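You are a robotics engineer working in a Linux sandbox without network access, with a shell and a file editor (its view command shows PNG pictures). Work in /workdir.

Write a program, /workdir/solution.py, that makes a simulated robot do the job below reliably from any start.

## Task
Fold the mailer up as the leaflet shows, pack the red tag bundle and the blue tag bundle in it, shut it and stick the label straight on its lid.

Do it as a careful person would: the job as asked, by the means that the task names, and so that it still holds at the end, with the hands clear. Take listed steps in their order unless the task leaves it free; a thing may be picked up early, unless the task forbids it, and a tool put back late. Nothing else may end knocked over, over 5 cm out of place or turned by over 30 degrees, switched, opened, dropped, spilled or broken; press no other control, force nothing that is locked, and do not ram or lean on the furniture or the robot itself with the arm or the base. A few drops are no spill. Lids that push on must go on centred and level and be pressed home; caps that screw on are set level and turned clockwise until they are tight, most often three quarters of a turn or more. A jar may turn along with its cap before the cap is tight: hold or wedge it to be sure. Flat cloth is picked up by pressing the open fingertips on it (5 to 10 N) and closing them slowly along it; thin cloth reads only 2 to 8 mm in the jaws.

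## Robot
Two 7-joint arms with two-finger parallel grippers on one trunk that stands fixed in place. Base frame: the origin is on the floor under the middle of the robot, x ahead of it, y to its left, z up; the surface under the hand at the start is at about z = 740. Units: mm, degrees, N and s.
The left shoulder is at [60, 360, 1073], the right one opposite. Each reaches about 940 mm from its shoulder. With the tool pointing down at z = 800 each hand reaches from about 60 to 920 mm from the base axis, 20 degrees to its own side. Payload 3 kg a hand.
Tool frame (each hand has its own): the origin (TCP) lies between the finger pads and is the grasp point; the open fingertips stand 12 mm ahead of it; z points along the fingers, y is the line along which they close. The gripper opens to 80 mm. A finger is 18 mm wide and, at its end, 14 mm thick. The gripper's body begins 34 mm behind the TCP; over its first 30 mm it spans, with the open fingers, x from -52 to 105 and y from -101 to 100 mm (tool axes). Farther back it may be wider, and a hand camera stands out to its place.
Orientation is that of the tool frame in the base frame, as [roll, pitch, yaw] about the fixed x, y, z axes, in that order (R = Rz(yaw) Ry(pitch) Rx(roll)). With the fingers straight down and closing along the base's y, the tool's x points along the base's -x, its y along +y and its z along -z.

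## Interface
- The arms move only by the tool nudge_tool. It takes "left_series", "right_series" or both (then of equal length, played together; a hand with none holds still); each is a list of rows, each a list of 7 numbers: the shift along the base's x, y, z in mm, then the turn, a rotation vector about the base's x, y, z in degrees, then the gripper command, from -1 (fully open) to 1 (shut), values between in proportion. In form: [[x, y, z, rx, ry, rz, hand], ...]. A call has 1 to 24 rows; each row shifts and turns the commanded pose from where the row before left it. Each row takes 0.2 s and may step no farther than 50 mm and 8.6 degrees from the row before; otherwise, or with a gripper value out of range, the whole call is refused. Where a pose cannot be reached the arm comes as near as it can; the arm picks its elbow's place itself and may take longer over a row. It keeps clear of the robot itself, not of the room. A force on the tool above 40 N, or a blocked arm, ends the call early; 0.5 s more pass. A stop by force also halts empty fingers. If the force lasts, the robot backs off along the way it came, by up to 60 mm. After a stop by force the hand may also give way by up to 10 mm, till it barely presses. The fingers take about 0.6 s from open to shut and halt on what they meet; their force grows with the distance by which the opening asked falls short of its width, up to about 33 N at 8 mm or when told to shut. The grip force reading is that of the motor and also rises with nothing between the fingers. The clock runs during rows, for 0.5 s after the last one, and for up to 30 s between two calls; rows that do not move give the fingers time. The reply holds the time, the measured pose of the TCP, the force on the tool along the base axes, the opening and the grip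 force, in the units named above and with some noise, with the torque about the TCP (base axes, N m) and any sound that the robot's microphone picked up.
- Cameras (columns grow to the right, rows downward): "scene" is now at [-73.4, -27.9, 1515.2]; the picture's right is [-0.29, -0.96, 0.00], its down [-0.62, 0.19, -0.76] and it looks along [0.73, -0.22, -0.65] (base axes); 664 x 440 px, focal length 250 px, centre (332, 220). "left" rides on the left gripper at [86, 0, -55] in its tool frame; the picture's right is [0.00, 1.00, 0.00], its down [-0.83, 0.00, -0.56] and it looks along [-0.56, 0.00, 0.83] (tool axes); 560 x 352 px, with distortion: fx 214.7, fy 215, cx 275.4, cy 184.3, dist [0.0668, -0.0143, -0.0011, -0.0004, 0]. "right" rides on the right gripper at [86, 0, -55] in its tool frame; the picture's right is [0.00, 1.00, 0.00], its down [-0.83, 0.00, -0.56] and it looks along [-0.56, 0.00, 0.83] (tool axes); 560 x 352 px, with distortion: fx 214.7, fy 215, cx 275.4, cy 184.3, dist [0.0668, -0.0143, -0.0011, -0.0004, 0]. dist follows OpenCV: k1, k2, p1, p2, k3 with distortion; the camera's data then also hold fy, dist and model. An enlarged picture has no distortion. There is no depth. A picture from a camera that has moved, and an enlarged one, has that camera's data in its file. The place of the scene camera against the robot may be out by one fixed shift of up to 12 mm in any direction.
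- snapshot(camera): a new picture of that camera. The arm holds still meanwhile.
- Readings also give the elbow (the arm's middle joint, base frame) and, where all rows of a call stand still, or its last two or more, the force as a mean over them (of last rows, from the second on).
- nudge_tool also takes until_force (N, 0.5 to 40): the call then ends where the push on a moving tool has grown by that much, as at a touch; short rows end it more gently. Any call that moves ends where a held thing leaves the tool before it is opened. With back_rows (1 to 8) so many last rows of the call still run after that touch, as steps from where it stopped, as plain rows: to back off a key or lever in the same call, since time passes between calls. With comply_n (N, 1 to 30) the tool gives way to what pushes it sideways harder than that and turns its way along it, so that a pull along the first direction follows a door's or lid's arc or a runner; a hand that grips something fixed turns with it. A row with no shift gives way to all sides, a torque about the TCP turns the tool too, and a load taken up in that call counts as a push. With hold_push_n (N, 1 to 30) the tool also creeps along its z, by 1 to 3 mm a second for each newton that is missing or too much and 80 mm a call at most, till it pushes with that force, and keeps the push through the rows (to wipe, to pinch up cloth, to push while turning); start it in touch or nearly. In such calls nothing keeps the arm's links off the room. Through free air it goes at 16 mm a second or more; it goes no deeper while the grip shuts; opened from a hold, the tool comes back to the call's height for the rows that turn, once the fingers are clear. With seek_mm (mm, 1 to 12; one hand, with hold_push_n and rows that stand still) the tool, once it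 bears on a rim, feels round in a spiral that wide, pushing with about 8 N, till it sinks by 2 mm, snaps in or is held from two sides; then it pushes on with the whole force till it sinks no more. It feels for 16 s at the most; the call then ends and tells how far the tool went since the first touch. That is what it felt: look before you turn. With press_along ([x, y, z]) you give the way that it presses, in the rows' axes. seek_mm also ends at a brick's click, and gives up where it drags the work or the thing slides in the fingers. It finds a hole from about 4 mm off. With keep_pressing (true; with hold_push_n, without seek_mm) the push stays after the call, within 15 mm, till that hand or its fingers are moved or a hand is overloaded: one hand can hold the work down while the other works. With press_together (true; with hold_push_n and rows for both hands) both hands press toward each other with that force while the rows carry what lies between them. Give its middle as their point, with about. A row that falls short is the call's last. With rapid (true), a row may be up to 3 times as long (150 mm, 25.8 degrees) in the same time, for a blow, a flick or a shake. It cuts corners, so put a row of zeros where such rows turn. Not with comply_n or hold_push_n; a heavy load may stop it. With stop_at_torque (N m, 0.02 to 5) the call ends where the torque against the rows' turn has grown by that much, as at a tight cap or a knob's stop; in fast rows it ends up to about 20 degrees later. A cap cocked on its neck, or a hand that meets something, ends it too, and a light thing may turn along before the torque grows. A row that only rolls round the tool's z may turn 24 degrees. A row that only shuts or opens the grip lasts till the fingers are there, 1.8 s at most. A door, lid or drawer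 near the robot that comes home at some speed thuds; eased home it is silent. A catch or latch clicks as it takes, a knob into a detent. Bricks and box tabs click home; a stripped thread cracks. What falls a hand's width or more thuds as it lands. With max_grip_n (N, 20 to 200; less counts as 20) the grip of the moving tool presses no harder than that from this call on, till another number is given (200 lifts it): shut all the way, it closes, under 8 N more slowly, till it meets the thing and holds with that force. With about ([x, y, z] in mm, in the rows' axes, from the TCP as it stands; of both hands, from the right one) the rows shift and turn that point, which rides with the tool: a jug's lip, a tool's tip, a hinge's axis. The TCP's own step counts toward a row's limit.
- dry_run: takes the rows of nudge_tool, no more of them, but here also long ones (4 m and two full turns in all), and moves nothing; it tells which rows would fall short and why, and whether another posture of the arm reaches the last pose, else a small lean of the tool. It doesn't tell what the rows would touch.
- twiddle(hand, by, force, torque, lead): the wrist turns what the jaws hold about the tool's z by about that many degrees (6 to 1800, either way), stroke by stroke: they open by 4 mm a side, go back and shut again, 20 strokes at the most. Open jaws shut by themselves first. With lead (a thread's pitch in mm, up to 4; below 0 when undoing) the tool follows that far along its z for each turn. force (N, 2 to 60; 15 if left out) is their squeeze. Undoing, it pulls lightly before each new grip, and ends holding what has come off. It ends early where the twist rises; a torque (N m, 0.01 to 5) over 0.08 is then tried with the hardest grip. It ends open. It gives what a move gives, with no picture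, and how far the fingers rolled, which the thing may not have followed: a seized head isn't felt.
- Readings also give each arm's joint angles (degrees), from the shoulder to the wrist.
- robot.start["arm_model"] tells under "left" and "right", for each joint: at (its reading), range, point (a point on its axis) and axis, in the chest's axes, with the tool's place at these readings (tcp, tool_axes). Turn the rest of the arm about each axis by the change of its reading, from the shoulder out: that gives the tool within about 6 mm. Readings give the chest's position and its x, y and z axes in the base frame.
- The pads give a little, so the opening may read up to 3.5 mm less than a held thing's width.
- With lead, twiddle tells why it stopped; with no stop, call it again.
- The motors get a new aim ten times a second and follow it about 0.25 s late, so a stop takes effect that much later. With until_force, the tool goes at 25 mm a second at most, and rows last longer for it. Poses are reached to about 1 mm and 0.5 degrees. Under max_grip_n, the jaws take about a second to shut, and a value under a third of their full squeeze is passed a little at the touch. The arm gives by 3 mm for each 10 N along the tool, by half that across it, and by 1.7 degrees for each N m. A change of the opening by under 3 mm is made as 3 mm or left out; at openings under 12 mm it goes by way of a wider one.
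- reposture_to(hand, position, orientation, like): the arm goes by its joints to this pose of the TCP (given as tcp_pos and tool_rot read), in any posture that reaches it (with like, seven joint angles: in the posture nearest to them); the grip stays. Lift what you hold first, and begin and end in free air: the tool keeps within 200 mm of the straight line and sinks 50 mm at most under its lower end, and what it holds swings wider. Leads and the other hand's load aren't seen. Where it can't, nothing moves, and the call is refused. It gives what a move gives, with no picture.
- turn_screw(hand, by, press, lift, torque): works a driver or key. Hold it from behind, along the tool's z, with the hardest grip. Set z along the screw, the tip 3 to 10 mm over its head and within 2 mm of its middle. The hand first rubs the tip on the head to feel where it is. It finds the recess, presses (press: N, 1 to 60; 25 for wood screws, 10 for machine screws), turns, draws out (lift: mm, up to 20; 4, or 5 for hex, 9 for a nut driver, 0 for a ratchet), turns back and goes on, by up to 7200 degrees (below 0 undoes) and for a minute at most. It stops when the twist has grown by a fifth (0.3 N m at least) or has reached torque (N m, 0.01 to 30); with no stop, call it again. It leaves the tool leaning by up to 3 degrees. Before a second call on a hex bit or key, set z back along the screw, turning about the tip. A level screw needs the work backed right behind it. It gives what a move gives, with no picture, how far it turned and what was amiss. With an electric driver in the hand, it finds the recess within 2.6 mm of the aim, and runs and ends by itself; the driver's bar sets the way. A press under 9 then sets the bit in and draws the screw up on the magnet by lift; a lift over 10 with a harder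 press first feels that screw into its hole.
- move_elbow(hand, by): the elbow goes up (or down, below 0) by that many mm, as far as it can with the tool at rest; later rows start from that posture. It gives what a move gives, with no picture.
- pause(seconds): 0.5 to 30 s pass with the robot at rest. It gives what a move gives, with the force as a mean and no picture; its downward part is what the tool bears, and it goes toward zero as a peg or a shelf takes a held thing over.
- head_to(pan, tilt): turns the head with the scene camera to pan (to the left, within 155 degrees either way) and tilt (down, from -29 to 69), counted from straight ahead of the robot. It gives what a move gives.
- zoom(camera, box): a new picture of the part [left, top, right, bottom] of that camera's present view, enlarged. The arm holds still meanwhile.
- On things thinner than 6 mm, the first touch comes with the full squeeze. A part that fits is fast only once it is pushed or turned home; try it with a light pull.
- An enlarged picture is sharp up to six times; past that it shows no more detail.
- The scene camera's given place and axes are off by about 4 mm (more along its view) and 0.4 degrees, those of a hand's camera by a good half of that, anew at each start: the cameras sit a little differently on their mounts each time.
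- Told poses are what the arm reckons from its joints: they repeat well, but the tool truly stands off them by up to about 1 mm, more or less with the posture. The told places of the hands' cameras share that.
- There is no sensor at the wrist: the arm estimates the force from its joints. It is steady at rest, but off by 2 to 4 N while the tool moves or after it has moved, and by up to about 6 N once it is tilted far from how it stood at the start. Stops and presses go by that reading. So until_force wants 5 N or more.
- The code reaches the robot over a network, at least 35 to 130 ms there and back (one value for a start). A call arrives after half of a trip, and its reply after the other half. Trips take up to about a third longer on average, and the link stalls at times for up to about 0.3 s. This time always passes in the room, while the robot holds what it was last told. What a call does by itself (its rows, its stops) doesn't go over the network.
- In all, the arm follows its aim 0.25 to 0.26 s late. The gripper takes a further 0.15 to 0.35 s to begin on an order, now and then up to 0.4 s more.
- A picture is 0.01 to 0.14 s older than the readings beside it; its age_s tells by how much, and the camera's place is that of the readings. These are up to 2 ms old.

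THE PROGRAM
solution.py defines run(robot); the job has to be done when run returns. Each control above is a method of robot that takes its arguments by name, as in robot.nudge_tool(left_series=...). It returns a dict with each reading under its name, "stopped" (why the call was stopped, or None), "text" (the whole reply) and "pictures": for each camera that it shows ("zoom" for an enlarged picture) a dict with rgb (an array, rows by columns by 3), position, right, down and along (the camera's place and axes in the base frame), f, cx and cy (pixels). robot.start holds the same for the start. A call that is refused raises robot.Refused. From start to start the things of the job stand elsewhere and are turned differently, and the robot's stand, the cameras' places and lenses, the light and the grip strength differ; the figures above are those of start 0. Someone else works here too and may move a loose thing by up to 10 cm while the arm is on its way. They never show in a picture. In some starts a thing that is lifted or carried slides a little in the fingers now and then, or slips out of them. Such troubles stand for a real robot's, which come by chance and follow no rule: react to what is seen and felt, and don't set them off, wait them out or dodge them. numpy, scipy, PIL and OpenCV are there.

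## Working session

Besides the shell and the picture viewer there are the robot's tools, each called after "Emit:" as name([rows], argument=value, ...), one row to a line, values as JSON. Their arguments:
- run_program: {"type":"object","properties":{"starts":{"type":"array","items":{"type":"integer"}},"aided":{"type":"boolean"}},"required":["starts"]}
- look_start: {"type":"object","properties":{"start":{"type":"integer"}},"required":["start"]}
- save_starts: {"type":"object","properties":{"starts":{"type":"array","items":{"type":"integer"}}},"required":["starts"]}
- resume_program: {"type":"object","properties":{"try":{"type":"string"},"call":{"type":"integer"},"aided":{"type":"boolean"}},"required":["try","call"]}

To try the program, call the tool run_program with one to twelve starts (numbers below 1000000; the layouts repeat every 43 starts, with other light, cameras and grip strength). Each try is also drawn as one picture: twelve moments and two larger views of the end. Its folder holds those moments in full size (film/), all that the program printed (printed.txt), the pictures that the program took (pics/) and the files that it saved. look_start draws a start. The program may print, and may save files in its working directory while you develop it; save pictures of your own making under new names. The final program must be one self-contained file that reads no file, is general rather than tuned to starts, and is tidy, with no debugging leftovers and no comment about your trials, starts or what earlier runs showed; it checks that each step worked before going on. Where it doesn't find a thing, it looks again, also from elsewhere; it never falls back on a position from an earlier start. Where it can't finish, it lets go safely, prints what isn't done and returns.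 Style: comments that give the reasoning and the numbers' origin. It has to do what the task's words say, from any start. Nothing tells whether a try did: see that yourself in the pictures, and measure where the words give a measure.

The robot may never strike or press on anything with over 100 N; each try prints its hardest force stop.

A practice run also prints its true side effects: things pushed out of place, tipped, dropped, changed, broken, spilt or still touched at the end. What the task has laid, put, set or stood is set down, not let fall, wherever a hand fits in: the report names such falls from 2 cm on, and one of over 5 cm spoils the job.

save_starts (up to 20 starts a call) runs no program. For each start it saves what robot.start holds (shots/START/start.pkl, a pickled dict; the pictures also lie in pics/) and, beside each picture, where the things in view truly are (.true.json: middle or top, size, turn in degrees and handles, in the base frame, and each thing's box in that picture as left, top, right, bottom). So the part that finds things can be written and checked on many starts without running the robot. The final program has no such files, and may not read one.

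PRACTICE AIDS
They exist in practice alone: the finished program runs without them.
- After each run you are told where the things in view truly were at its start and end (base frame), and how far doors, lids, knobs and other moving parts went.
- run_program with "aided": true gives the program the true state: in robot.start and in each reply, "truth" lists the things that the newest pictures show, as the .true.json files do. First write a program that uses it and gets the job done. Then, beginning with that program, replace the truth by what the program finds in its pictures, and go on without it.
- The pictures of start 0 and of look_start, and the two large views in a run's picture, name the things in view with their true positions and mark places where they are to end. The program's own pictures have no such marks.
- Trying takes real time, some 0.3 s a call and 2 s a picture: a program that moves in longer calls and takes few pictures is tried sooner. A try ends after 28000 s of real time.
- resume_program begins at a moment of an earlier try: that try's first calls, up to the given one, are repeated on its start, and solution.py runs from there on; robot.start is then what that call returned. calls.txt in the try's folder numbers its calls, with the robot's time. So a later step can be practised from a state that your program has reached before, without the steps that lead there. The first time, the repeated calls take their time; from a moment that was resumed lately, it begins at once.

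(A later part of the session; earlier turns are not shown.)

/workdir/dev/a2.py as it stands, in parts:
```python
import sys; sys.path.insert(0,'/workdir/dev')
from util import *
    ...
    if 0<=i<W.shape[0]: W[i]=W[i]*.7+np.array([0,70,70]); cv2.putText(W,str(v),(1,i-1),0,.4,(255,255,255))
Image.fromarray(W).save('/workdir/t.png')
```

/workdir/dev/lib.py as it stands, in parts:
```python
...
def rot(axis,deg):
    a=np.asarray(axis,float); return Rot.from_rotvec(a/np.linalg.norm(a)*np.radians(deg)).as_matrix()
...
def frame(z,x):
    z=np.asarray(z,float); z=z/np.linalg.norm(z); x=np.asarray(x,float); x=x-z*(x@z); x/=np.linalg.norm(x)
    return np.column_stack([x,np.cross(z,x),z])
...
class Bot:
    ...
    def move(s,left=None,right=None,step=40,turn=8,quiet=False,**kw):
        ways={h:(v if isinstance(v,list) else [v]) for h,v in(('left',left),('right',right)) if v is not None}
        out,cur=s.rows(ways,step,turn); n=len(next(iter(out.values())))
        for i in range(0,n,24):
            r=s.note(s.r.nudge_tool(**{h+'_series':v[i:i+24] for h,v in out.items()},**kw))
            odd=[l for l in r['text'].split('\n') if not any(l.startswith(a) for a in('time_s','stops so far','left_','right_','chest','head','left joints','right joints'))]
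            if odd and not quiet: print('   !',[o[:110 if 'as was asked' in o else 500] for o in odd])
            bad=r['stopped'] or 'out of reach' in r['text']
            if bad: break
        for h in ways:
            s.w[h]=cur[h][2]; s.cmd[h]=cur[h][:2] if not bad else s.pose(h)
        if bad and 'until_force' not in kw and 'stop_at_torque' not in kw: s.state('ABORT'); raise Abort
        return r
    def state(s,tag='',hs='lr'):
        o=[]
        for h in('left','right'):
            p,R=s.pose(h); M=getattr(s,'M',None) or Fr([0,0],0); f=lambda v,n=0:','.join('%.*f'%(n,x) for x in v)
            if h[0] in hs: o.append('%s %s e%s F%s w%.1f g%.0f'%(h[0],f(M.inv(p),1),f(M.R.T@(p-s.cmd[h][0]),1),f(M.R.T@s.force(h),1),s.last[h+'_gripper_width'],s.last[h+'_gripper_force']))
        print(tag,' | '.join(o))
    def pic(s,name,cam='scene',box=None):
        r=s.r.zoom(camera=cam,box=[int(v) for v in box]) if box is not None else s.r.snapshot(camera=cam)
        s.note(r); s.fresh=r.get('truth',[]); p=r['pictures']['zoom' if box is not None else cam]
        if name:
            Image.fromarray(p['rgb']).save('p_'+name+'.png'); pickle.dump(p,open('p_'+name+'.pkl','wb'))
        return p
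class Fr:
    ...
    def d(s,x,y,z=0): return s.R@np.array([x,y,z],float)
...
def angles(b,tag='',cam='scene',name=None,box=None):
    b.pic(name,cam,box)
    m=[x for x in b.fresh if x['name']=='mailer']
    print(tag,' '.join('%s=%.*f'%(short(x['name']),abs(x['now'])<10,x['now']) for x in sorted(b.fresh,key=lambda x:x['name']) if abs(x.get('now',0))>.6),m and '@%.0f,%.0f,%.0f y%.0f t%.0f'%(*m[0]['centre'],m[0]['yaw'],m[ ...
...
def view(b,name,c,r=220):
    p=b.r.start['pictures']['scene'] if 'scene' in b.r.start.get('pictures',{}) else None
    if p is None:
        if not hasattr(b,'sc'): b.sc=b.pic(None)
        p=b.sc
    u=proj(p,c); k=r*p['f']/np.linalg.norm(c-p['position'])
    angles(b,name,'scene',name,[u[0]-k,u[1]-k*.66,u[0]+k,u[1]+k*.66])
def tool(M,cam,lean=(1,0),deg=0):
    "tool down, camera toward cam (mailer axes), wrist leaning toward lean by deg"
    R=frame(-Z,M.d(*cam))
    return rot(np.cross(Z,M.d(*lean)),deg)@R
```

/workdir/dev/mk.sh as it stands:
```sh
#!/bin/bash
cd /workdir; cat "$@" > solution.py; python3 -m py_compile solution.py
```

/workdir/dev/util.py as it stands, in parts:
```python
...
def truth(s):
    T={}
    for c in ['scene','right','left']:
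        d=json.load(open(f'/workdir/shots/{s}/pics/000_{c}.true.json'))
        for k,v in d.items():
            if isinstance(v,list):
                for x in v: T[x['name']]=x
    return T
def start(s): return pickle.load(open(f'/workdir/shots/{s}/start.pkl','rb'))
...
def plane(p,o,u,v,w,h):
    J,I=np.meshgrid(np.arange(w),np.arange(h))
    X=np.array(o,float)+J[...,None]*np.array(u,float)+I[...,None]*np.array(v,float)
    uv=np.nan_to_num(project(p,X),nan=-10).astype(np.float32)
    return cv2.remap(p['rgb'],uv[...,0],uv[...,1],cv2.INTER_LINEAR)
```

Emit:
run_program(starts=[9], aided=true)

```text
start 9: the program ran to its end; ended at 74 s after 51 calls; force stops 0; side effects: none; picture: runs/037_start9/film.png
truly, at the start (base frame, mm): mailer middle [561.0, -145.0, 741.0], turned -88.0 degrees; red tag bundle middle [630.0, 182.0, 748.0], turned -117.0 degrees; mailer inside top [565.0, -145.0, 743.0], turned -88.0 degrees; blue tag bundle middle [755.0, 134.0, 748.0], turned -159.0 degrees; label middle [728.0, -439.0, 815.0], turned -119.0 degrees; mailer right back ear middle [646.0, -251.0, 741.0], turned to 0.0 degrees (shut 90.0, open 0.0); mailer right wall top middle [566.0, -294.0, 741.0], turned to 0.0 degrees (shut 90.0, open 0.0); mailer right inner wall middle [567.0, -326.0, 741.0], turned to 0.0 degrees (shut 90.0, open 0.0); mailer right outer wall middle [565.0, -262.0, 741.0], turned to -0.0 degrees (shut 90.0, open 0.0); mailer right lid wing middle [728.0, -238.0, 741.0], turned to 0.0 degrees (shut 90.0, open 0.0); mailer right front ear middle [483.0, -257.0, 741.0], turned to -0.0 degrees (shut 90.0, open 0.0); mailer back wall middle [644.0, -143.0, 741.0], turned to -0.0 degrees (shut 90.0, open 0.0); label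 feeder middle [764.0, -458.0, 777.0], turned -119.0 degrees; mailer lid middle [724.0, -140.0, 741.0], turned to -0.0 degrees (shut 90.0, open 0.0); mailer left inner wall middle [555.0, 35.0, 741.0], turned to 0.0 degrees (shut 90.0, open 0.0); mailer front wall middle [479.0, -148.0, 741.0], turned to 0.0 degrees (shut 90.0, open 0.0)
truly, at the end (base frame, mm): mailer middle [422.0, -140.0, 741.0], turned -88.0 degrees; red tag bundle middle [630.0, 182.0, 748.0], turned -117.0 degrees; mailer inside top [426.0, -140.0, 743.0], turned -88.0 degrees; blue tag bundle middle [755.0, 134.0, 748.0], turned -159.0 degrees; mailer back wall middle [504.0, -138.0, 742.0], turned to -1.3 degrees (shut 90.0, open 0.0); mailer front wall middle [339.0, -143.0, 739.0], turned to 0.0 degrees (shut 90.0, open 0.0); mailer left outer wall middle [418.0, -23.0, 741.0], turned to -0.0 degrees (shut 90.0, open 0.0); mailer right outer wall middle [425.0, -257.0, 741.0], turned to 0.0 degrees (shut 90.0, open 0.0); mailer left back ear middle [499.0, -29.0, 742.0], turned to 0.0 degrees (shut 90.0, open 0.0); mailer right back ear middle [506.0, -246.0, 742.0], turned to 0.0 degrees (shut 90.0, open 0.0); mailer lid middle [585.0, -135.0, 742.0], turned to -0.2 degrees (shut 90.0, open 0.0); mailer left wall top middle [417.0, 9.0, 741.0], turned to -0.0 degrees (shut 90.0, open 0.0); mailer right wall top middle [426.0, -289.0, 741.0], turned to -0.0 degrees (shut 90.0, open 0.0); mailer left front ear middle [337.0, -34.0, 739.0], turned to 0.0 degrees (shut 90.0, open 0.0); mailer right front ear middle [344.0, -251.0, 739.0], turned to 0.0 degrees (shut 90.0, open 0.0); mailer left lid wing middle [583.0, -37.0, 742.0], turned to 0.0 degrees (shut 90.0, open 0.0)
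truly, parts that move: mailer right back ear turns from 90 (shut) to 0 (open) degrees: 0 at the start, 0 to 0 on the way, 0 at the end; mailer right wall top turns from 90 (shut) to 0 (open) degrees: 0 at the start, 0 to 0 on the way, -0 at the end; mailer right inner wall turns from 90 (shut) to 0 (open) degrees: 0 at the start, 0 to 0 on the way, -0 at the end; mailer right outer wall turns from 90 (shut) to 0 (open) degrees: -0 at the start, -0 to -0 on the way, 0 at the end; mailer right lid wing turns from 90 (shut) to 0 (open) degrees: 0 at the start, 0 to 0 on the way, 0 at the end; mailer right front ear turns from 90 (shut) to 0 (open) degrees: -0 at the start, -0 to -0 on the way, 0 at the end; mailer back wall turns from 90 (shut) to 0 (open) degrees: -0 at the start, -1.6 to -0 on the way, -1.3 at the end; mailer lid turns from 90 (shut) to 0 (open) degrees: -0 at the start, -0.4 to -0 on the way, -0.2 at the end
free r 0.2,-0.4,19.2 e0.2,-0.4,0.3 F1.3,1.5,1.5 w0.0 g29
card 1 r 0.1,-0.0,15.6 e0.1,-0.0,2.2 F1.6,-0.8,5.4 w0.0 g29
(-40, 0) r -39.3,0.2,15.5 e0.7,0.2,2.1 F2.3,-0.3,6.6 w0.0 g29
    @561,-112,741 y-90 t0
(0, 0) r -0.4,-0.2,15.6 e-0.4,-0.2,2.2 F-0.9,-0.1,4.8 w0.0 g29
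    @564,-136,741 y-88 t0
(0, -40) r 0.4,-39.1,15.5 e0.4,0.9,2.1 F2.5,4.4,7.3 w0.0 g30
    @536,-137,741 y-88 t0
free r -0.1,0.1,23.3 e-0.1,0.1,0.4 F0.4,0.8,0.7 w0.0 g29
card20 1 r -0.0,-0.2,18.8 e-0.0,-0.2,1.4 F1.0,-0.3,4.1 w0.0 g29
(-40, 0) r -39.8,0.6,19.1 e0.2,0.6,1.7 F2.5,1.2,3.4 w0.0 g29
    @537,-108,741 y-90 t0
(0, 0) r -1.2,-0.5,18.8 e-1.2,-0.5,1.4 F-1.1,0.1,6.3 w0.0 g29
    @538,-139,741 y-88 t0
(0, -40) r -1.0,-40.0,18.9 e-1.0,0.0,1.5 F0.3,1.7,3.3 w0.0 g29
    @510,-140,741 y-89 t0
free r -0.0,-0.5,20.1 e-0.0,-0.5,-0.1 F1.4,0.3,1.9 w0.0 g29
pitch 2 r 0.0,0.8,17.8 e0.0,0.8,3.6 F2.7,-1.2,8.5 w0.0 g29
(-40, 0) r -39.6,0.7,17.9 e0.4,0.7,3.7 F3.9,-0.7,8.8 w0.0 g29
    @510,-109,741 y-90 t0
(0, 0) r -2.6,0.9,17.6 e-2.6,0.9,3.4 F-0.8,-1.3,6.2 w0.0 g29
    @511,-141,741 y-88 t0
(0, -40) r -0.9,-38.1,17.7 e-0.9,1.9,3.5 F2.3,3.4,7.7 w0.0 g29
    @480,-142,741 y-88 t0
free r -0.3,0.2,18.9 e-0.3,0.2,0.0 F2.0,-1.0,2.0 w0.0 g29
card 4 r -0.4,0.2,15.4 e-0.4,0.2,4.5 F3.4,-5.4,13.8 w0.0 g29
(-40, 0) r -39.1,1.9,15.6 e0.9,1.9,4.7 F5.9,0.9,13.4 w0.0 g30
    @481,-106,741 y-89 t0
(0, 0) r -2.3,0.9,15.4 e-2.3,0.9,4.5 F-2.0,-0.6,10.8 w0.0 g29
    @482,-139,741 y-88 t0
(0, -40) r -1.3,-37.2,15.4 e-1.3,2.8,4.5 F2.4,4.9,10.8 w0.0 g29
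    @448,-141,742 y-88 t0
free r -0.7,-0.5,22.8 e-0.7,-0.5,-0.1 F-0.5,1.0,2.1 w0.0 g29
card20 4 r -0.1,-0.5,17.9 e-0.1,-0.5,3.0 F1.7,-2.5,10.7 w0.0 g29
(-40, 0) r -39.1,1.0,18.1 e0.9,1.0,3.2 F6.0,0.7,10.9 w0.0 g30
    @449,-104,741 y-89 t0
(0, 0) r -2.6,0.7,17.8 e-2.6,0.7,2.9 F-2.5,-0.4,12.1 w0.0 g29
    @450,-138,741 y-88 t0
(0, -40) r -0.6,-40.2,14.6 e-0.6,-0.2,-0.3 F0.8,0.5,2.9 w0.0 g29
   BW=-1.6 @421,-140,738 y-88 t11
```

```bash
cd /workdir; cat > /tmp/a.py <<'E'
import sys; sys.path.insert(0,'/workdir/dev')
from util import *
ims=[]
for s in (0,4,5,13,17,22,25,26,29,33,34,42):
    p=start(s)['pictures']['scene']
    im=plane(p,[1100,700,740],[0,-3.5,0],[-3.5,0,0],400,260)
    for x in range(200,1101,200): cv2.line(im,(0,int((1100-x)/3.5)),(8,int((1100-x)/3.5)),(255,255,0))
    for y in range(-600,601,200): cv2.line(im,(int((700-y)/3.5),250 if y else 240),(int((700-y)/3.5),260),(255,255,0))
    cv2.putText(im,str(s),(10,15),0,.5,(255,0,0),2); ims.append(im)
Image.fromarray(np.vstack([np.hstack(ims[4*i:4*i+4]) for i in range(3)])).save('/workdir/t.png')
for s in range(43):
    T=truth(s); m=np.array(T['mailer']['centre'])
    print(s,[(n,x['centre'][:2],x.get('size')) for n,x in T.items() if not n.startswith(('mailer','red','blue','label')) or 'leaflet' in n]) if any(not n.startswith(('mailer','red','blue','label')) or 'leaflet' in n for n in T) else 0
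E
python /tmp/a.py
```

```text
2 [('head plate', [590.0, 447.0], [194.0, 40.0, 12.0])]
4 [('head plate', [690.0, 347.0], [194.0, 40.0, 12.0]), ('plate rest', [690.0, 386.0], [140.0, 132.0, 12.0])]
10 [('head plate', [640.0, 397.0], [194.0, 40.0, 12.0])]
11 [('head plate', [590.0, 347.0], [194.0, 40.0, 12.0])]
13 [('head plate', [690.0, 347.0], [194.0, 40.0, 12.0])]
15 [('head plate', [540.0, 447.0], [194.0, 40.0, 12.0])]
16 [('head plate', [540.0, 397.0], [194.0, 40.0, 12.0])]
20 [('head plate', [590.0, 447.0], [194.0, 40.0, 12.0])]
29 [('head plate', [640.0, 447.0], [194.0, 40.0, 12.0]), ('plate rest', [640.0, 486.0], [140.0, 132.0, 12.0]), ('stripper plate', [640.0, 525.0], [194.0, 40.0, 8.0])]
30 [('mailer leaflet', [771.0, 5.0], [420.0, 193.0, 265.0])]
32 [('head plate', [640.0, 397.0], [194.0, 40.0, 12.0])]
33 [('head plate', [590.0, 497.0], [194.0, 40.0, 12.0]), ('plate rest', [590.0, 536.0], [140.0, 132.0, 12.0]), ('stripper plate', [590.0, 575.0], [194.0, 40.0, 8.0])]
34 [('head plate', [540.0, 497.0], [194.0, 40.0, 12.0])]
36 [('head plate', [640.0, 397.0], [194.0, 40.0, 12.0])]
39 [('head plate', [540.0, 347.0], [194.0, 40.0, 12.0])]
```

View /workdir/t.png

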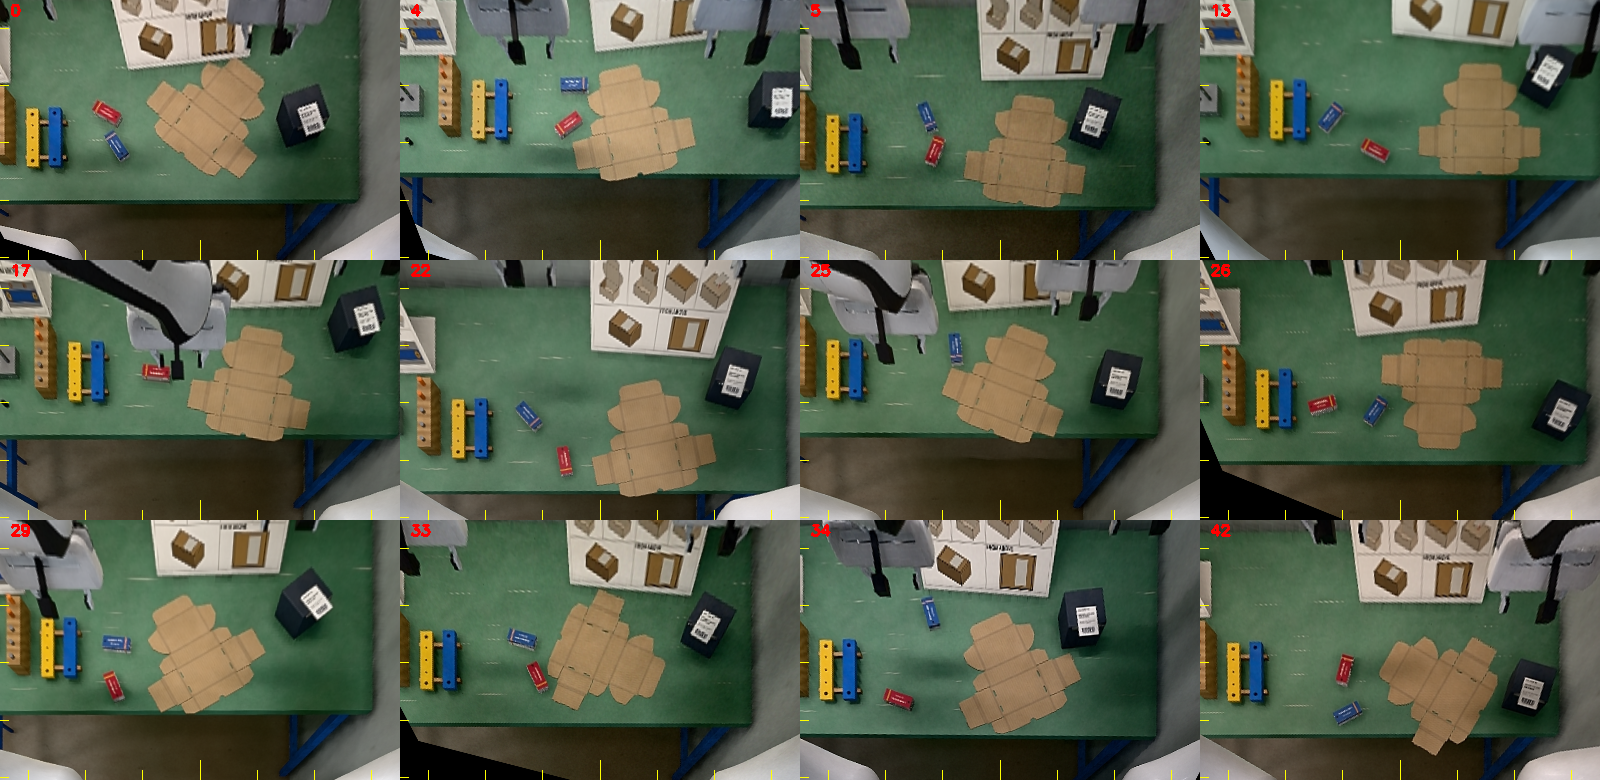

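```bash
cd /workdir; cat >> dev/lib.py <<'E'
TIP=12.4
def cs(a): return np.array([np.cos(np.radians(a)),np.sin(np.radians(a))])
def lin(a,b,step): return np.linspace(a,b,max(1,math.ceil(abs(b-a)/step-1e-6))+1)[1:]
class Flap:
    "crease point c on the table, inward direction u, camera along cam; roll rho>0 leans the wrist inward"
    def __init__(s,c,u,cam): s.c=np.array(c,float); s.u=u; s.cam=cam; s.ax=np.cross(Z,u)
    def R(s,rho,pitch=0): return rot(s.ax,rho)@rot(np.cross(Z,s.cam),pitch)@frame(-Z,s.cam)
    def pose(s,u,h,rho,w,e=0,t=0,pitch=0):
        "the tool point (e along the closing line inward, t toward the tip) lies at (u,h)"
        Q=rot(s.ax,rho)
        return (s.c+s.u*u+Z*h-Q@(s.u*e-Z*t),s.R(rho,pitch),w)
    def arc(s,r,th,rho,w,e=0,t=0,pitch=0):
        return s.pose(-r*cs(th)[0],1.25+r*cs(th)[1],rho,w,e,t,pitch)
def frame_of(b):
    m=b.T['mailer']; b.M=Fr(m['centre'],m['yaw']); return b.M
def up(t,d): return (t[0]+Z*d,)+tuple(t[1:])
E
cat > dev/s2.py <<'E'
def back_wall(b):
    M=frame_of(b)
    F=Flap(M(0,54,0),M.d(0,-1),M.d(-1,0)); L=213; w=60
    hold=lambda z:(M(0,0,z),tool(M,(0,-1),(0,-1),20),80)
    hook=lambda th,rho,pre,s=.6:F.arc(L-pre,th,rho,w,-w/2,TIP-s)
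    b.move(left=up(hook(0,-3,-7),150),right=hold(200))
    b.move(left=up(hook(0,-3,-7),10),right=hold(22))
    b.move(left=[up(hook(0,-3,-7),-1.5)]*3,right=[hold(10)]*3,step=3); b.state('down')
    b.move(left=[up(hook(0,-3,3),-1)]*2,step=5); b.state('in')
    b.move(left=[hook(*a) for a in((1,-8,3.5),(2.5,-15,4),(4,-22,4),(6,-29,4),(9,-35,4),(13,-40,4),(18,-45,3),(23,-50,3))]); b.state('23'); angles(b,'  ','left')
    b.move(left=[hook(th,-50,2,s) for th,s in((28,1),(33,4),(38,12),(40,22))]); b.state('40'); angles(b,'  ','left')
    pin=lambda th,w=0:F.arc(L-12,th,th-90,w)
    b.move(left=[pin(48,w),pin(48),pin(48)]); b.state('pinch'); view(b,'a1',M(0,100,50))
    b.move(left=[pin(t) for t in lin(48,100,6)]); b.state('100'); view(b,'a2',M(0,100,50))
    p,R=b.cmd['right']
    b.move(right=[(p-R[:,2]*40,),(M(0,-250,150),),(np.array([500,-400,1000]),)])
    def over(th):
        k=min(th,100+(th-100)*.3); e=162*np.array([-cs(th)[0],cs(th)[1]])+39*np.array([-cs(k)[0],cs(k)[1]])
        return F.pose(e[0],e[1]+1.25,k-90,0)
    b.move(left=[over(t) for t in lin(100,152,4)]); b.state('152','l'); view(b,'a3',M(0,0,50))
    b.r.pause(seconds=4)
    b.move(left=[over(t) for t in lin(152,100,6)]+[pin(90)]); b.state('90','l'); view(b,'a4',M(0,0,50))
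def run(robot):
    b=Bot(robot); back_wall(b)
    b.move(left=[(None,None,40)]*3); view(b,'a5',b.M(0,0,50))
E
dev/mk.sh dev/lib.py dev/s2.py
```

```text
(no output)
```

Emit:
run_program(starts=[29], aided=true)

```text
start 29: the program ran to its end; ended at 8 s after 4 calls; force stops 1, the hardest at 40 N; side effects: none; picture: runs/038_start29/film.png
truly, at the start (base frame, mm): mailer middle [576.0, -16.0, 741.0], turned -60.0 degrees; red tag bundle middle [516.0, 302.0, 748.0], turned 23.0 degrees; mailer inside top [580.0, -14.0, 743.0], turned -60.0 degrees; blue tag bundle middle [661.0, 292.0, 748.0], turned -96.0 degrees; label middle [725.0, -357.0, 815.0], turned -51.0 degrees; head plate middle [640.0, 447.0, 758.0], turned 0.0 degrees; mailer left inner wall middle [487.0, 141.0, 741.0], turned to 0.0 degrees (shut 90.0, open 0.0); mailer left wall top middle [503.0, 114.0, 741.0], turned to 0.0 degrees (shut 90.0, open 0.0); plate rest middle [640.0, 486.0, 746.0], turned -90.0 degrees; mailer left back ear middle [593.0, 119.0, 741.0], turned to 0.0 degrees (shut 90.0, open 0.0); mailer left lid wing middle [671.0, 151.0, 741.0], turned to 0.0 degrees (shut 90.0, open 0.0); mailer right front ear middle [559.0, -150.0, 741.0], turned to -0.0 degrees (shut 90.0, open 0.0); stripper plate middle [640.0, 525.0, 756.0], turned 0.0 degrees; mailer left outer wall middle [518.0, 86.0, 741.0], turned to -0.0 degrees (shut 90.0, open 0.0); mailer right wall top middle [650.0, -145.0, 741.0], turned to 0.0 degrees (shut 90.0, open 0.0); mailer right outer wall middle [634.0, -117.0, 741.0], turned to -0.0 degrees (shut 90.0, open 0.0)
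truly, at the end (base frame, mm): mailer middle [575.0, -16.0, 741.0], turned -60.0 degrees; red tag bundle middle [516.0, 302.0, 748.0], turned 23.0 degrees; mailer inside top [578.0, -14.0, 743.0], turned -60.0 degrees; blue tag bundle middle [661.0, 292.0, 748.0], turned -96.0 degrees; mailer tuck flap middle [784.0, 103.0, 742.0], turned to -0.0 degrees (shut 90.0, open 0.0); mailer lid middle [717.0, 65.0, 742.0], turned to 0.0 degrees (shut 90.0, open 0.0); mailer back wall middle [647.0, 25.0, 742.0], turned to 0.0 degrees (shut 90.0, open 0.0); mailer front wall middle [504.0, -56.0, 742.0], turned to 0.0 degrees (shut 90.0, open 0.0); mailer right outer wall middle [633.0, -118.0, 742.0], turned to 0.0 degrees (shut 90.0, open 0.0); mailer left outer wall middle [517.0, 86.0, 742.0], turned to 0.0 degrees (shut 90.0, open 0.0); mailer left lid wing middle [669.0, 150.0, 742.0], turned to 0.0 degrees (shut 90.0, open 0.0); mailer right lid wing middle [766.0, -20.0, 742.0], turned to 0.0 degrees (shut 90.0, open 0.0); mailer right back ear middle [699.0, -70.0, 742.0], turned to 0.0 degrees (shut 90.0, open 0.0); mailer left back ear middle [592.0, 119.0, 742.0], turned to 0.0 degrees (shut 90.0, open 0.0); mailer left front ear middle [451.0, 39.0, 742.0], turned to 0.0 degrees (shut 90.0, open 0.0); mailer right wall top middle [648.0, -145.0, 742.0], turned to -0.0 degrees (shut 90.0, open 0.0)
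truly, parts that move: mailer left inner wall turns from 90 (shut) to 0 (open) degrees: 0 at the start, 0 to 0 on the way, 0 at the end; mailer left wall top turns from 90 (shut) to 0 (open) degrees: 0 at the start, 0 to 0 on the way, 0 at the end; mailer left back ear turns from 90 (shut) to 0 (open) degrees: 0 at the start, 0 to 0 on the way, 0 at the end; mailer left lid wing turns from 90 (shut) to 0 (open) degrees: 0 at the start, 0 to 0 on the way, 0 at the end; mailer right front ear turns from 90 (shut) to 0 (open) degrees: -0 at the start, -0 to -0 on the way, 0 at the end; mailer left outer wall turns from 90 (shut) to 0 (open) degrees: -0 at the start, -0 to -0 on the way, 0 at the end; mailer right wall top turns from 90 (shut) to 0 (open) degrees: 0 at the start, 0 to 0 on the way, -0 at the end; mailer right outer wall turns from 90 (shut) to 0 (open) degrees: -0 at the start, -0 to -0 on the way, 0 at the end
down l 0.0,245.0,15.0 e0.0,0.4,1.9 F-2.0,-1.4,3.3 w59.7 g0 | r 0.9,0.6,17.3 e0.9,0.6,7.3 F4.0,-0.8,13.4 w79.9 g0
   ! ['stopped in row 4 (right hand): the force on the tool passed its limit at 40 N (the readings are from after the stop); the commanded pose is now the measured one']
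ABORT l 0.7,236.6,14.6 e0.0,0.0,0.0 F0.2,0.3,-0.3 w59.9 g0 | r 1.2,0.0,17.7 e1.2,0.0,7.7 F1.8,1.6,-0.4 w79.9 g0
```

```bash
cd /workdir; python - <<'E'
s=open('dev/s2.py').read()
s=s.replace("right=[hold(10)]*3","right=[hold(12.5)]*3").replace("b.move(left=[up(hook(0,-3,3),-1)]*2,step=5)","b.move(left=[up(hook(0,-3,-2),-1)]+[up(hook(0,-3,p),-1) for p in (-1,0,1,2,2.5)],step=5)")
s=s.replace("((1,-8,3.5),(2.5,-15,4),(4,-22,4),(6,-29,4),(9,-35,4),(13,-40,4),(18,-45,3),(23,-50,3))","((1,-8,3),(2.5,-15,3),(4,-22,3),(6,-29,3),(9,-35,3),(13,-40,3),(18,-45,3),(23,-50,3))")
open('dev/s2.py','w').write(s)
E
dev/mk.sh dev/lib.py dev/s2.py
```

```text
(no output)
```

Emit:
run_program(starts=[29], aided=true)

```text
start 29: the program ran to its end; ended at 9 s after 5 calls; force stops 1, the hardest at 40 N; side effects: none; picture: runs/039_start29/film.png
truly, at the start (base frame, mm): mailer middle [576.0, -16.0, 741.0], turned -60.0 degrees; red tag bundle middle [516.0, 302.0, 748.0], turned 23.0 degrees; mailer inside top [580.0, -14.0, 743.0], turned -60.0 degrees; blue tag bundle middle [661.0, 292.0, 748.0], turned -96.0 degrees; label middle [725.0, -357.0, 815.0], turned -51.0 degrees; head plate middle [640.0, 447.0, 758.0], turned 0.0 degrees; mailer left inner wall middle [487.0, 141.0, 741.0], turned to 0.0 degrees (shut 90.0, open 0.0); mailer left wall top middle [503.0, 114.0, 741.0], turned to 0.0 degrees (shut 90.0, open 0.0); plate rest middle [640.0, 486.0, 746.0], turned -90.0 degrees; mailer left back ear middle [593.0, 119.0, 741.0], turned to 0.0 degrees (shut 90.0, open 0.0); mailer left lid wing middle [671.0, 151.0, 741.0], turned to 0.0 degrees (shut 90.0, open 0.0); mailer right front ear middle [559.0, -150.0, 741.0], turned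 to -0.0 degrees (shut 90.0, open 0.0); stripper plate middle [640.0, 525.0, 756.0], turned 0.0 degrees; mailer left outer wall middle [518.0, 86.0, 741.0], turned to -0.0 degrees (shut 90.0, open 0.0); mailer right wall top middle [650.0, -145.0, 741.0], turned to 0.0 degrees (shut 90.0, open 0.0); mailer right outer wall middle [634.0, -117.0, 741.0], turned to -0.0 degrees (shut 90.0, open 0.0)
truly, at the end (base frame, mm): mailer middle [573.0, -17.0, 741.0], turned -61.0 degrees; red tag bundle middle [516.0, 302.0, 748.0], turned 23.0 degrees; mailer inside top [577.0, -15.0, 743.0], turned -61.0 degrees; blue tag bundle middle [661.0, 292.0, 748.0], turned -96.0 degrees; mailer tuck flap middle [783.0, 101.0, 742.0], turned to -0.0 degrees (shut 90.0, open 0.0); mailer lid middle [716.0, 63.0, 742.0], turned to 0.4 degrees (shut 90.0, open 0.0); mailer back wall middle [645.0, 23.0, 742.0], turned to 0.0 degrees (shut 90.0, open 0.0); mailer front wall middle [502.0, -58.0, 742.0], turned to 0.0 degrees (shut 90.0, open 0.0); mailer right outer wall middle [631.0, -119.0, 742.0], turned to 0.0 degrees (shut 90.0, open 0.0); mailer left outer wall middle [516.0, 85.0, 742.0], turned to 0.0 degrees (shut 90.0, open 0.0); mailer left lid wing middle [668.0, 148.0, 742.0], turned to 0.0 degrees (shut 90.0, open 0.0); mailer right lid wing middle [765.0, -22.0, 742.0], turned to 0.0 degrees (shut 90.0, open 0.0); mailer right back ear middle [697.0, -72.0, 742.0], turned to 0.0 degrees (shut 90.0, open 0.0); mailer left back ear middle [591.0, 117.0, 742.0], turned to 0.0 degrees (shut 90.0, open 0.0); mailer left front ear middle [449.0, 37.0, 742.0], turned to 0.0 degrees (shut 90.0, open 0.0); mailer right wall top middle [647.0, -147.0, 742.0], turned to -0.0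 degrees (shut 90.0, open 0.0)
truly, parts that move: mailer left inner wall turns from 90 (shut) to 0 (open) degrees: 0 at the start, 0 to 0 on the way, 0 at the end; mailer left wall top turns from 90 (shut) to 0 (open) degrees: 0 at the start, 0 to 0 on the way, 0 at the end; mailer left back ear turns from 90 (shut) to 0 (open) degrees: 0 at the start, 0 to 0 on the way, 0 at the end; mailer left lid wing turns from 90 (shut) to 0 (open) degrees: 0 at the start, 0 to 0 on the way, 0 at the end; mailer right front ear turns from 90 (shut) to 0 (open) degrees: -0 at the start, -0 to -0 on the way, 0 at the end; mailer left outer wall turns from 90 (shut) to 0 (open) degrees: -0 at the start, -0 to -0 on the way, 0 at the end; mailer right wall top turns from 90 (shut) to 0 (open) degrees: 0 at the start, 0 to 0 on the way, -0 at the end; mailer right outer wall turns from 90 (shut) to 0 (open) degrees: -0 at the start, -0 to -0 on the way, 0 at the end
down l 0.2,245.4,15.0 e0.2,0.7,1.9 F-1.2,-0.6,3.4 w59.9 g0 | r 0.7,0.5,17.4 e0.7,0.5,4.9 F2.5,-1.7,10.1 w79.9 g0
in l -0.3,237.2,14.7 e-0.3,2.1,1.1 F-0.0,4.8,1.1 w60.8 g2 | r 0.6,0.5,17.4 e0.6,0.5,4.9 F2.4,-2.3,10.6 w79.9 g0
   ! ['stopped in row 2 (right hand): the force on the tool passed its limit at 40 N (the readings are from after the stop); the commanded pose is now the measured one']
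ABORT l -0.1,237.0,15.1 e0.0,0.0,0.0 F0.2,2.9,0.5 w59.9 g0 | r 1.0,0.9,17.8 e1.0,0.9,5.3 F3.1,1.6,-0.5 w79.9 g0
```

```bash
cd /workdir; cat runs/039_start29/calls.txt; cat > dev/e6.py <<'E'
def run(robot):
    b=Bot(robot)
    M=frame_of(b)
    F=Flap(M(0,54,0),M.d(0,-1),M.d(-1,0)); L=213; w=60
    hook=lambda th,rho,pre,s=.6:F.arc(L-pre,th,rho,w,-w/2,TIP-s)
    for lean,zc,dep in((0,15.1,6),(20,17.3,7)):
      try:
        M=frame_of(b); F=Flap(M(0,54,0),M.d(0,-1),M.d(-1,0))
        hold=lambda z:(M(0,0,z),tool(M,(0,-1),(0,-1),lean),80)
        b.move(left=up(hook(0,-3,-7),100),right=hold(100))
        b.move(left=up(hook(0,-3,-7),10),right=hold(22))
        b.move(left=[up(hook(0,-3,-7),-1.)]*3,right=[hold(zc-dep)]*3,step=3); b.state('down')
        b.move(left=up(hook(0,-3,-2),-.5))
        for p in (0,2,3,4,5,6,8,10):
            r=b.move(left=[up(hook(0,-3,p),-.5)]*3); b.state(p); 
        angles(b,'  ','right')
      except Abort: angles(b,'  ','right')
      b.move(left=up(b.cmd['left'],50),right=up(b.cmd['right'],50)); angles(b,'  ','right')
E
dev/mk.sh dev/lib.py dev/e6.py
```

```text
1 3.2 s nudge_tool
2 4.8 s nudge_tool
3 6.5 s nudge_tool
4 8.5 s nudge_tool
5 9.3 s nudge_tool
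```

Emit:
run_program(starts=[29], aided=true)

```text
start 29: the program ran to its end; ended at 26 s after 25 calls; force stops 1, the hardest at 40 N; side effects: none; picture: runs/040_start29/film.png
truly, at the start (base frame, mm): mailer middle [576.0, -16.0, 741.0], turned -60.0 degrees; red tag bundle middle [516.0, 302.0, 748.0], turned 23.0 degrees; mailer inside top [580.0, -14.0, 743.0], turned -60.0 degrees; blue tag bundle middle [661.0, 292.0, 748.0], turned -96.0 degrees; label middle [725.0, -357.0, 815.0], turned -51.0 degrees; head plate middle [640.0, 447.0, 758.0], turned 0.0 degrees; mailer left inner wall middle [487.0, 141.0, 741.0], turned to 0.0 degrees (shut 90.0, open 0.0); mailer left wall top middle [503.0, 114.0, 741.0], turned to 0.0 degrees (shut 90.0, open 0.0); plate rest middle [640.0, 486.0, 746.0], turned -90.0 degrees; mailer left back ear middle [593.0, 119.0, 741.0], turned to 0.0 degrees (shut 90.0, open 0.0); mailer left lid wing middle [671.0, 151.0, 741.0], turned to 0.0 degrees (shut 90.0, open 0.0); mailer right front ear middle [559.0, -150.0, 741.0], turned to -0.0 degrees (shut 90.0, open 0.0); stripper plate middle [640.0, 525.0, 756.0], turned 0.0 degrees; mailer left outer wall middle [518.0, 86.0, 741.0], turned to -0.0 degrees (shut 90.0, open 0.0); mailer right wall top middle [650.0, -145.0, 741.0], turned to 0.0 degrees (shut 90.0, open 0.0); mailer right outer wall middle [634.0, -117.0, 741.0], turned to -0.0 degrees (shut 90.0, open 0.0)
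truly, at the end (base frame, mm): mailer middle [566.0, -21.0, 742.0], turned -60.0 degrees; red tag bundle middle [516.0, 302.0, 748.0], turned 23.0 degrees; mailer inside top [569.0, -19.0, 743.0], turned -60.0 degrees; blue tag bundle middle [661.0, 292.0, 748.0], turned -96.0 degrees; label middle [725.0, -357.0, 815.0], turned -51.0 degrees; mailer tuck flap middle [775.0, 98.0, 742.0], turned to -0.0 degrees (shut 90.0, open 0.0); mailer back wall middle [638.0, 20.0, 742.0], turned to -0.0 degrees (shut 90.0, open 0.0); mailer lid middle [708.0, 60.0, 742.0], turned to 0.0 degrees (shut 90.0, open 0.0); mailer front wall middle [495.0, -62.0, 742.0], turned to 0.0 degrees (shut 90.0, open 0.0); mailer left outer wall middle [508.0, 81.0, 742.0], turned to -0.0 degrees (shut 90.0, open 0.0); mailer right outer wall middle [624.0, -123.0, 742.0], turned to -0.0 degrees (shut 90.0, open 0.0); mailer left lid wing middle [660.0, 145.0, 742.0], turned to 0.0 degrees (shut 90.0, open 0.0); mailer right lid wing middle [757.0, -25.0, 742.0], turned to 0.0 degrees (shut 90.0, open 0.0); mailer left back ear middle [583.0, 114.0, 742.0], turned to 0.0 degrees (shut 90.0, open 0.0); mailer right back ear middle [690.0, -75.0, 742.0], turned to 0.0 degrees (shut 90.0, open 0.0); mailer left front ear middle [442.0, 33.0, 742.0], turned to 0.0 degrees (shut 90.0, open 0.0)
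truly, parts that move: mailer left inner wall turns from 90 (shut) to 0 (open) degrees: 0 at the start, 0 to 0 on the way, 0 at the end; mailer left wall top turns from 90 (shut) to 0 (open) degrees: 0 at the start, 0 to 0 on the way, 0 at the end; mailer left back ear turns from 90 (shut) to 0 (open) degrees: 0 at the start, 0 to 0 on the way, 0 at the end; mailer left lid wing turns from 90 (shut) to 0 (open) degrees: 0 at the start, 0 to 0 on the way, 0 at the end; mailer right front ear turns from 90 (shut) to 0 (open) degrees: -0 at the start, -0 to -0 on the way, 0 at the end; mailer left outer wall turns from 90 (shut) to 0 (open) degrees: -0 at the start, -0 to -0 on the way, -0 at the end; mailer right wall top turns from 90 (shut) to 0 (open) degrees: 0 at the start, 0 to 0 on the way, 0 at the end; mailer right outer wall turns from 90 (shut) to 0 (open) degrees: -0 at the start, -0 to -0 on the way, -0 at the end
down l 0.1,245.1,14.7 e0.1,0.4,1.1 F-0.4,0.0,0.8 w59.9 g0 | r -0.2,0.9,15.2 e-0.2,0.9,6.1 F2.8,-1.9,12.3 w79.9 g0
0 l 0.0,237.9,15.0 e0.0,0.2,0.9 F0.6,1.6,0.1 w60.2 g0 | r -0.2,0.9,15.2 e-0.2,0.9,6.1 F2.8,-1.8,12.7 w79.9 g0
2 l 0.1,237.5,15.1 e0.1,1.8,1.0 F0.2,4.0,-0.3 w60.5 g1 | r -0.2,0.9,15.2 e-0.2,0.9,6.1 F2.6,-1.9,12.4 w79.9 g0
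   ! ['stopped in row 2 (right hand): the force on the tool passed its limit at 40 N (the readings are from after the stop); the commanded pose is now the measured one']
ABORT l 0.1,237.0,14.9 e0.0,0.0,0.0 F-0.3,1.2,0.3 w59.9 g0 | r -0.1,0.5,15.5 e-0.1,0.5,6.4 F2.7,1.3,1.1 w79.9 g0
    @575,-16,741 y-60 t0
    @575,-16,742 y-60 t0
down l 0.0,245.5,14.5 e0.0,0.8,0.9 F-0.8,0.0,1.9 w59.9 g0 | r -0.2,1.2,17.4 e-0.2,1.2,7.1 F3.4,1.4,3.3 w79.9 g0
0 l 0.2,238.4,14.9 e0.2,0.8,0.8 F-0.9,-0.0,-0.9 w59.9 g0 | r -0.2,1.2,17.4 e-0.2,1.2,7.1 F3.1,1.4,3.8 w79.9 g0
2 l -0.3,236.8,14.8 e-0.3,1.1,0.7 F-1.6,2.2,1.3 w60.5 g1 | r -0.2,0.7,17.4 e-0.2,0.7,7.1 F2.7,-0.4,4.2 w79.9 g0
3 l -0.3,235.7,14.7 e-0.3,1.1,0.6 F-1.9,1.8,-0.5 w60.2 g1 | r -0.3,0.5,17.4 e-0.3,0.5,7.1 F2.8,-1.3,4.5 w79.9 g0
4 l 0.2,234.4,14.7 e0.2,0.7,0.6 F-0.5,0.9,-0.6 w60.2 g1 | r -0.3,0.6,17.4 e-0.3,0.6,7.1 F2.5,-1.1,4.3 w79.9 g0
5 l 0.1,234.1,14.6 e0.1,1.5,0.5 F0.1,1.7,0.5 w60.5 g1 | r -0.4,0.7,17.4 e-0.4,0.7,7.1 F2.1,-0.6,4.0 w79.9 g0
6 l 0.1,232.3,14.6 e0.1,0.6,0.5 F-1.5,1.1,-0.1 w60.2 g1 | r -0.3,0.7,17.4 e-0.3,0.7,7.1 F1.4,-0.4,3.9 w79.9 g0
8 l -0.2,230.5,14.5 e-0.2,0.8,0.4 F-0.4,1.4,1.3 w60.2 g1 | r -0.3,0.6,17.4 e-0.3,0.6,7.1 F2.0,-0.7,4.2 w79.9 g0
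10 l 0.0,228.8,14.6 e0.0,1.2,0.5 F-1.2,0.6,-0.5 w60.2 g0 | r -0.4,0.8,17.4 e-0.4,0.8,7.1 F2.2,0.6,4.5 w79.9 g0
    @568,-20,741 y-60 t0
    @566,-21,742 y-60 t0
```

```bash
cd /workdir; python - <<'E'
s=open('dev/lib.py').read()
s=s.replace("        if bad and 'until_force'","        if r['stopped']: s.cmd={h:s.pose(h) for h in s.cmd}\n        if bad and 'until_force'")
open('dev/lib.py','w').write(s)
s=open('dev/s2.py').read()
s=s.replace("right=[hold(12.5)]*3","right=[hold(15)]*3")
s=s.replace("((1,-8,3),(2.5,-15,3),(4,-22,3),(6,-29,3),(9,-35,3),(13,-40,3),(18,-45,3),(23,-50,3))","((.6,-7,3),(1.5,-13,3.5),(2.7,-20,4),(4,-26,4.5),(6,-31,5),(9,-36,5.5),(13,-41,6),(18,-46,6),(23,-50,6))")
s=s.replace("hook(th,-50,2,s)","hook(th,-50,6,s)").replace("(38,12),(40,22)","(38,10),(40,18)")
open('dev/s2.py','w').write(s)
E
dev/mk.sh dev/lib.py dev/s2.py
```

```text
(no output)
```

Emit:
run_program(starts=[29], aided=true)

```text
start 29: the program ran to its end; ended at 10 s after 5 calls; force stops 0; side effects: order box is still touched; picture: runs/041_start29/film.png
truly, at the start (base frame, mm): mailer middle [576.0, -16.0, 741.0], turned -60.0 degrees; red tag bundle middle [516.0, 302.0, 748.0], turned 23.0 degrees; mailer inside top [580.0, -14.0, 743.0], turned -60.0 degrees; blue tag bundle middle [661.0, 292.0, 748.0], turned -96.0 degrees; label middle [725.0, -357.0, 815.0], turned -51.0 degrees; head plate middle [640.0, 447.0, 758.0], turned 0.0 degrees; mailer left inner wall middle [487.0, 141.0, 741.0], turned to 0.0 degrees (shut 90.0, open 0.0); mailer left wall top middle [503.0, 114.0, 741.0], turned to 0.0 degrees (shut 90.0, open 0.0); plate rest middle [640.0, 486.0, 746.0], turned -90.0 degrees; mailer left back ear middle [593.0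, 119.0, 741.0], turned to 0.0 degrees (shut 90.0, open 0.0); mailer left lid wing middle [671.0, 151.0, 741.0], turned to 0.0 degrees (shut 90.0, open 0.0); mailer right front ear middle [559.0, -150.0, 741.0], turned to -0.0 degrees (shut 90.0, open 0.0); stripper plate middle [640.0, 525.0, 756.0], turned 0.0 degrees; mailer left outer wall middle [518.0, 86.0, 741.0], turned to -0.0 degrees (shut 90.0, open 0.0); mailer right wall top middle [650.0, -145.0, 741.0], turned to 0.0 degrees (shut 90.0, open 0.0); mailer right outer wall middle [634.0, -117.0, 741.0], turned to -0.0 degrees (shut 90.0, open 0.0)
truly, at the end (base frame, mm): mailer middle [574.0, -17.0, 741.0], turned -61.0 degrees; red tag bundle middle [516.0, 302.0, 748.0], turned 23.0 degrees; mailer inside top [578.0, -15.0, 743.0], turned -61.0 degrees; blue tag bundle middle [661.0, 292.0, 748.0], turned -96.0 degrees; mailer tuck flap middle [784.0, 102.0, 743.0], turned to -0.0 degrees (shut 90.0, open 0.0); mailer lid middle [716.0, 64.0, 742.0], turned to 0.6 degrees (shut 90.0, open 0.0); mailer back wall middle [646.0, 24.0, 741.0], turned to -0.0 degrees (shut 90.0, open 0.0); mailer front wall middle [503.0, -57.0, 742.0], turned to 0.0 degrees (shut 90.0, open 0.0); mailer right outer wall middle [632.0, -119.0, 742.0], turned to 0.0 degrees (shut 90.0, open 0.0); mailer left outer wall middle [517.0, 85.0, 742.0], turned to 0.0 degrees (shut 90.0, open 0.0); mailer left lid wing middle [669.0, 149.0, 742.0], turned to 0.0 degrees (shut 90.0, open 0.0); mailer right lid wing middle [765.0, -21.0, 742.0], turned to 0.0 degrees (shut 90.0, open 0.0); mailer right back ear middle [698.0, -71.0, 742.0], turned to 0.0 degrees (shut 90.0, open 0.0); mailer left back ear middle [591.0, 118.0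, 742.0], turned to 0.0 degrees (shut 90.0, open 0.0); mailer left front ear middle [450.0, 38.0, 742.0], turned to 0.0 degrees (shut 90.0, open 0.0); mailer right wall top middle [647.0, -146.0, 742.0], turned to 0.0 degrees (shut 90.0, open 0.0)
truly, parts that move: mailer left inner wall turns from 90 (shut) to 0 (open) degrees: 0 at the start, 0 to 0 on the way, 0 at the end; mailer left wall top turns from 90 (shut) to 0 (open) degrees: 0 at the start, 0 to 0 on the way, 0 at the end; mailer left back ear turns from 90 (shut) to 0 (open) degrees: 0 at the start, 0 to 0 on the way, 0 at the end; mailer left lid wing turns from 90 (shut) to 0 (open) degrees: 0 at the start, 0 to 0 on the way, 0 at the end; mailer right front ear turns from 90 (shut) to 0 (open) degrees: -0 at the start, -0 to -0 on the way, 0 at the end; mailer left outer wall turns from 90 (shut) to 0 (open) degrees: -0 at the start, -0 to -0 on the way, 0 at the end; mailer right wall top turns from 90 (shut) to 0 (open) degrees: 0 at the start, 0 to 0 on the way, 0 at the end; mailer right outer wall turns from 90 (shut) to 0 (open) degrees: -0 at the start, -0 to -0 on the way, 0 at the end
down l -0.1,245.0,15.0 e-0.1,0.3,1.9 F-2.5,-2.0,3.9 w59.7 g0 | r 1.0,0.3,17.5 e1.0,0.3,2.5 F1.3,0.6,3.2 w79.9 g0
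in l -0.1,236.6,14.7 e-0.1,1.5,1.1 F-0.8,4.3,1.0 w60.5 g2 | r 0.9,0.0,17.5 e0.9,0.0,2.5 F2.0,-0.2,4.3 w79.9 g0
   ! ['left hand out of reach, approached as far as the arm can: row 3 (row 3: the arm is stretched; short by 6.0 mm and 5.0 degrees)']
ABORT l -0.7,236.6,25.9 e0.0,0.0,0.0 F0.2,2.8,0.5 w59.9 g0 | r 1.0,0.3,17.5 e1.0,0.3,2.5 F2.2,0.1,4.5 w79.9 g0
```

```bash
cd /workdir; cat >> dev/lib.py <<'E'
def wrap(a): return (a+180)%360-180
def az(a): return np.array([*cs(a),0])
def hand(cam,lean=0,deg=0):
    "tool down, camera toward azimuth cam, wrist leaning by deg toward azimuth lean"
    return rot(np.cross(Z,az(lean)),deg)@frame(-Z,az(cam))
def reach(h,p,R):
    "distance from the shoulder to the wrist (719 at full stretch)"
    d=np.asarray(p)-207*R[:,2]-np.array([60,360 if h=='left' else -360,1073]); a=d@R[:,2]
    return np.hypot(a,np.sqrt(d@d-a*a)-88)
E
cat > dev/s1.py <<'E'
def drag(b,goal,depth=2.5):
    RL,RR=hand(90,90,15),hand(270,270,15)
    for k in range(6):
        angles(b,'drag',name='d%d'%k); M=frame_of(b)
        turn=wrap(goal.yaw-M.yaw); c0=M(0,40,0)
        if abs(turn)<5 and np.linalg.norm(goal(0,40,0)-c0)<15: break
        da=np.clip(turn,-60,60); c1=goal(0,40,0); r=105
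        def at(s,z):
            c=c0+(c1-c0)*s; d=r*az(90+da*(s-.5))
            return (c+d+Z*z,RL,0),(c-d+Z*z,RR,0)
        def go(l,**kw): b.move(left=[x[0] for x in l],right=[x[1] for x in l],**kw)
        go([at(0,150)]); go([at(0,21)]); go([at(0,16.8-depth)]*2,step=3); b.state('down')
        n=max(np.linalg.norm(c1-c0)+abs(np.radians(da))*r,1)/8
        go([at(s,16.8-depth) for s in lin(0,1,1/n)]); b.state('end')
        go([at(1,25)],step=4); go([at(1,120)])
        b.move(left=(b.cmd['left'][0]+[0,120,30],),right=(b.cmd['right'][0]+[0,-120,30],))
def run(robot):
    b=Bot(robot); drag(b,Fr([570,-150],-20)); drag(b,Fr([570,-150],-88),4)
E
dev/mk.sh dev/lib.py dev/s1.py
```

```text
(no output)
```

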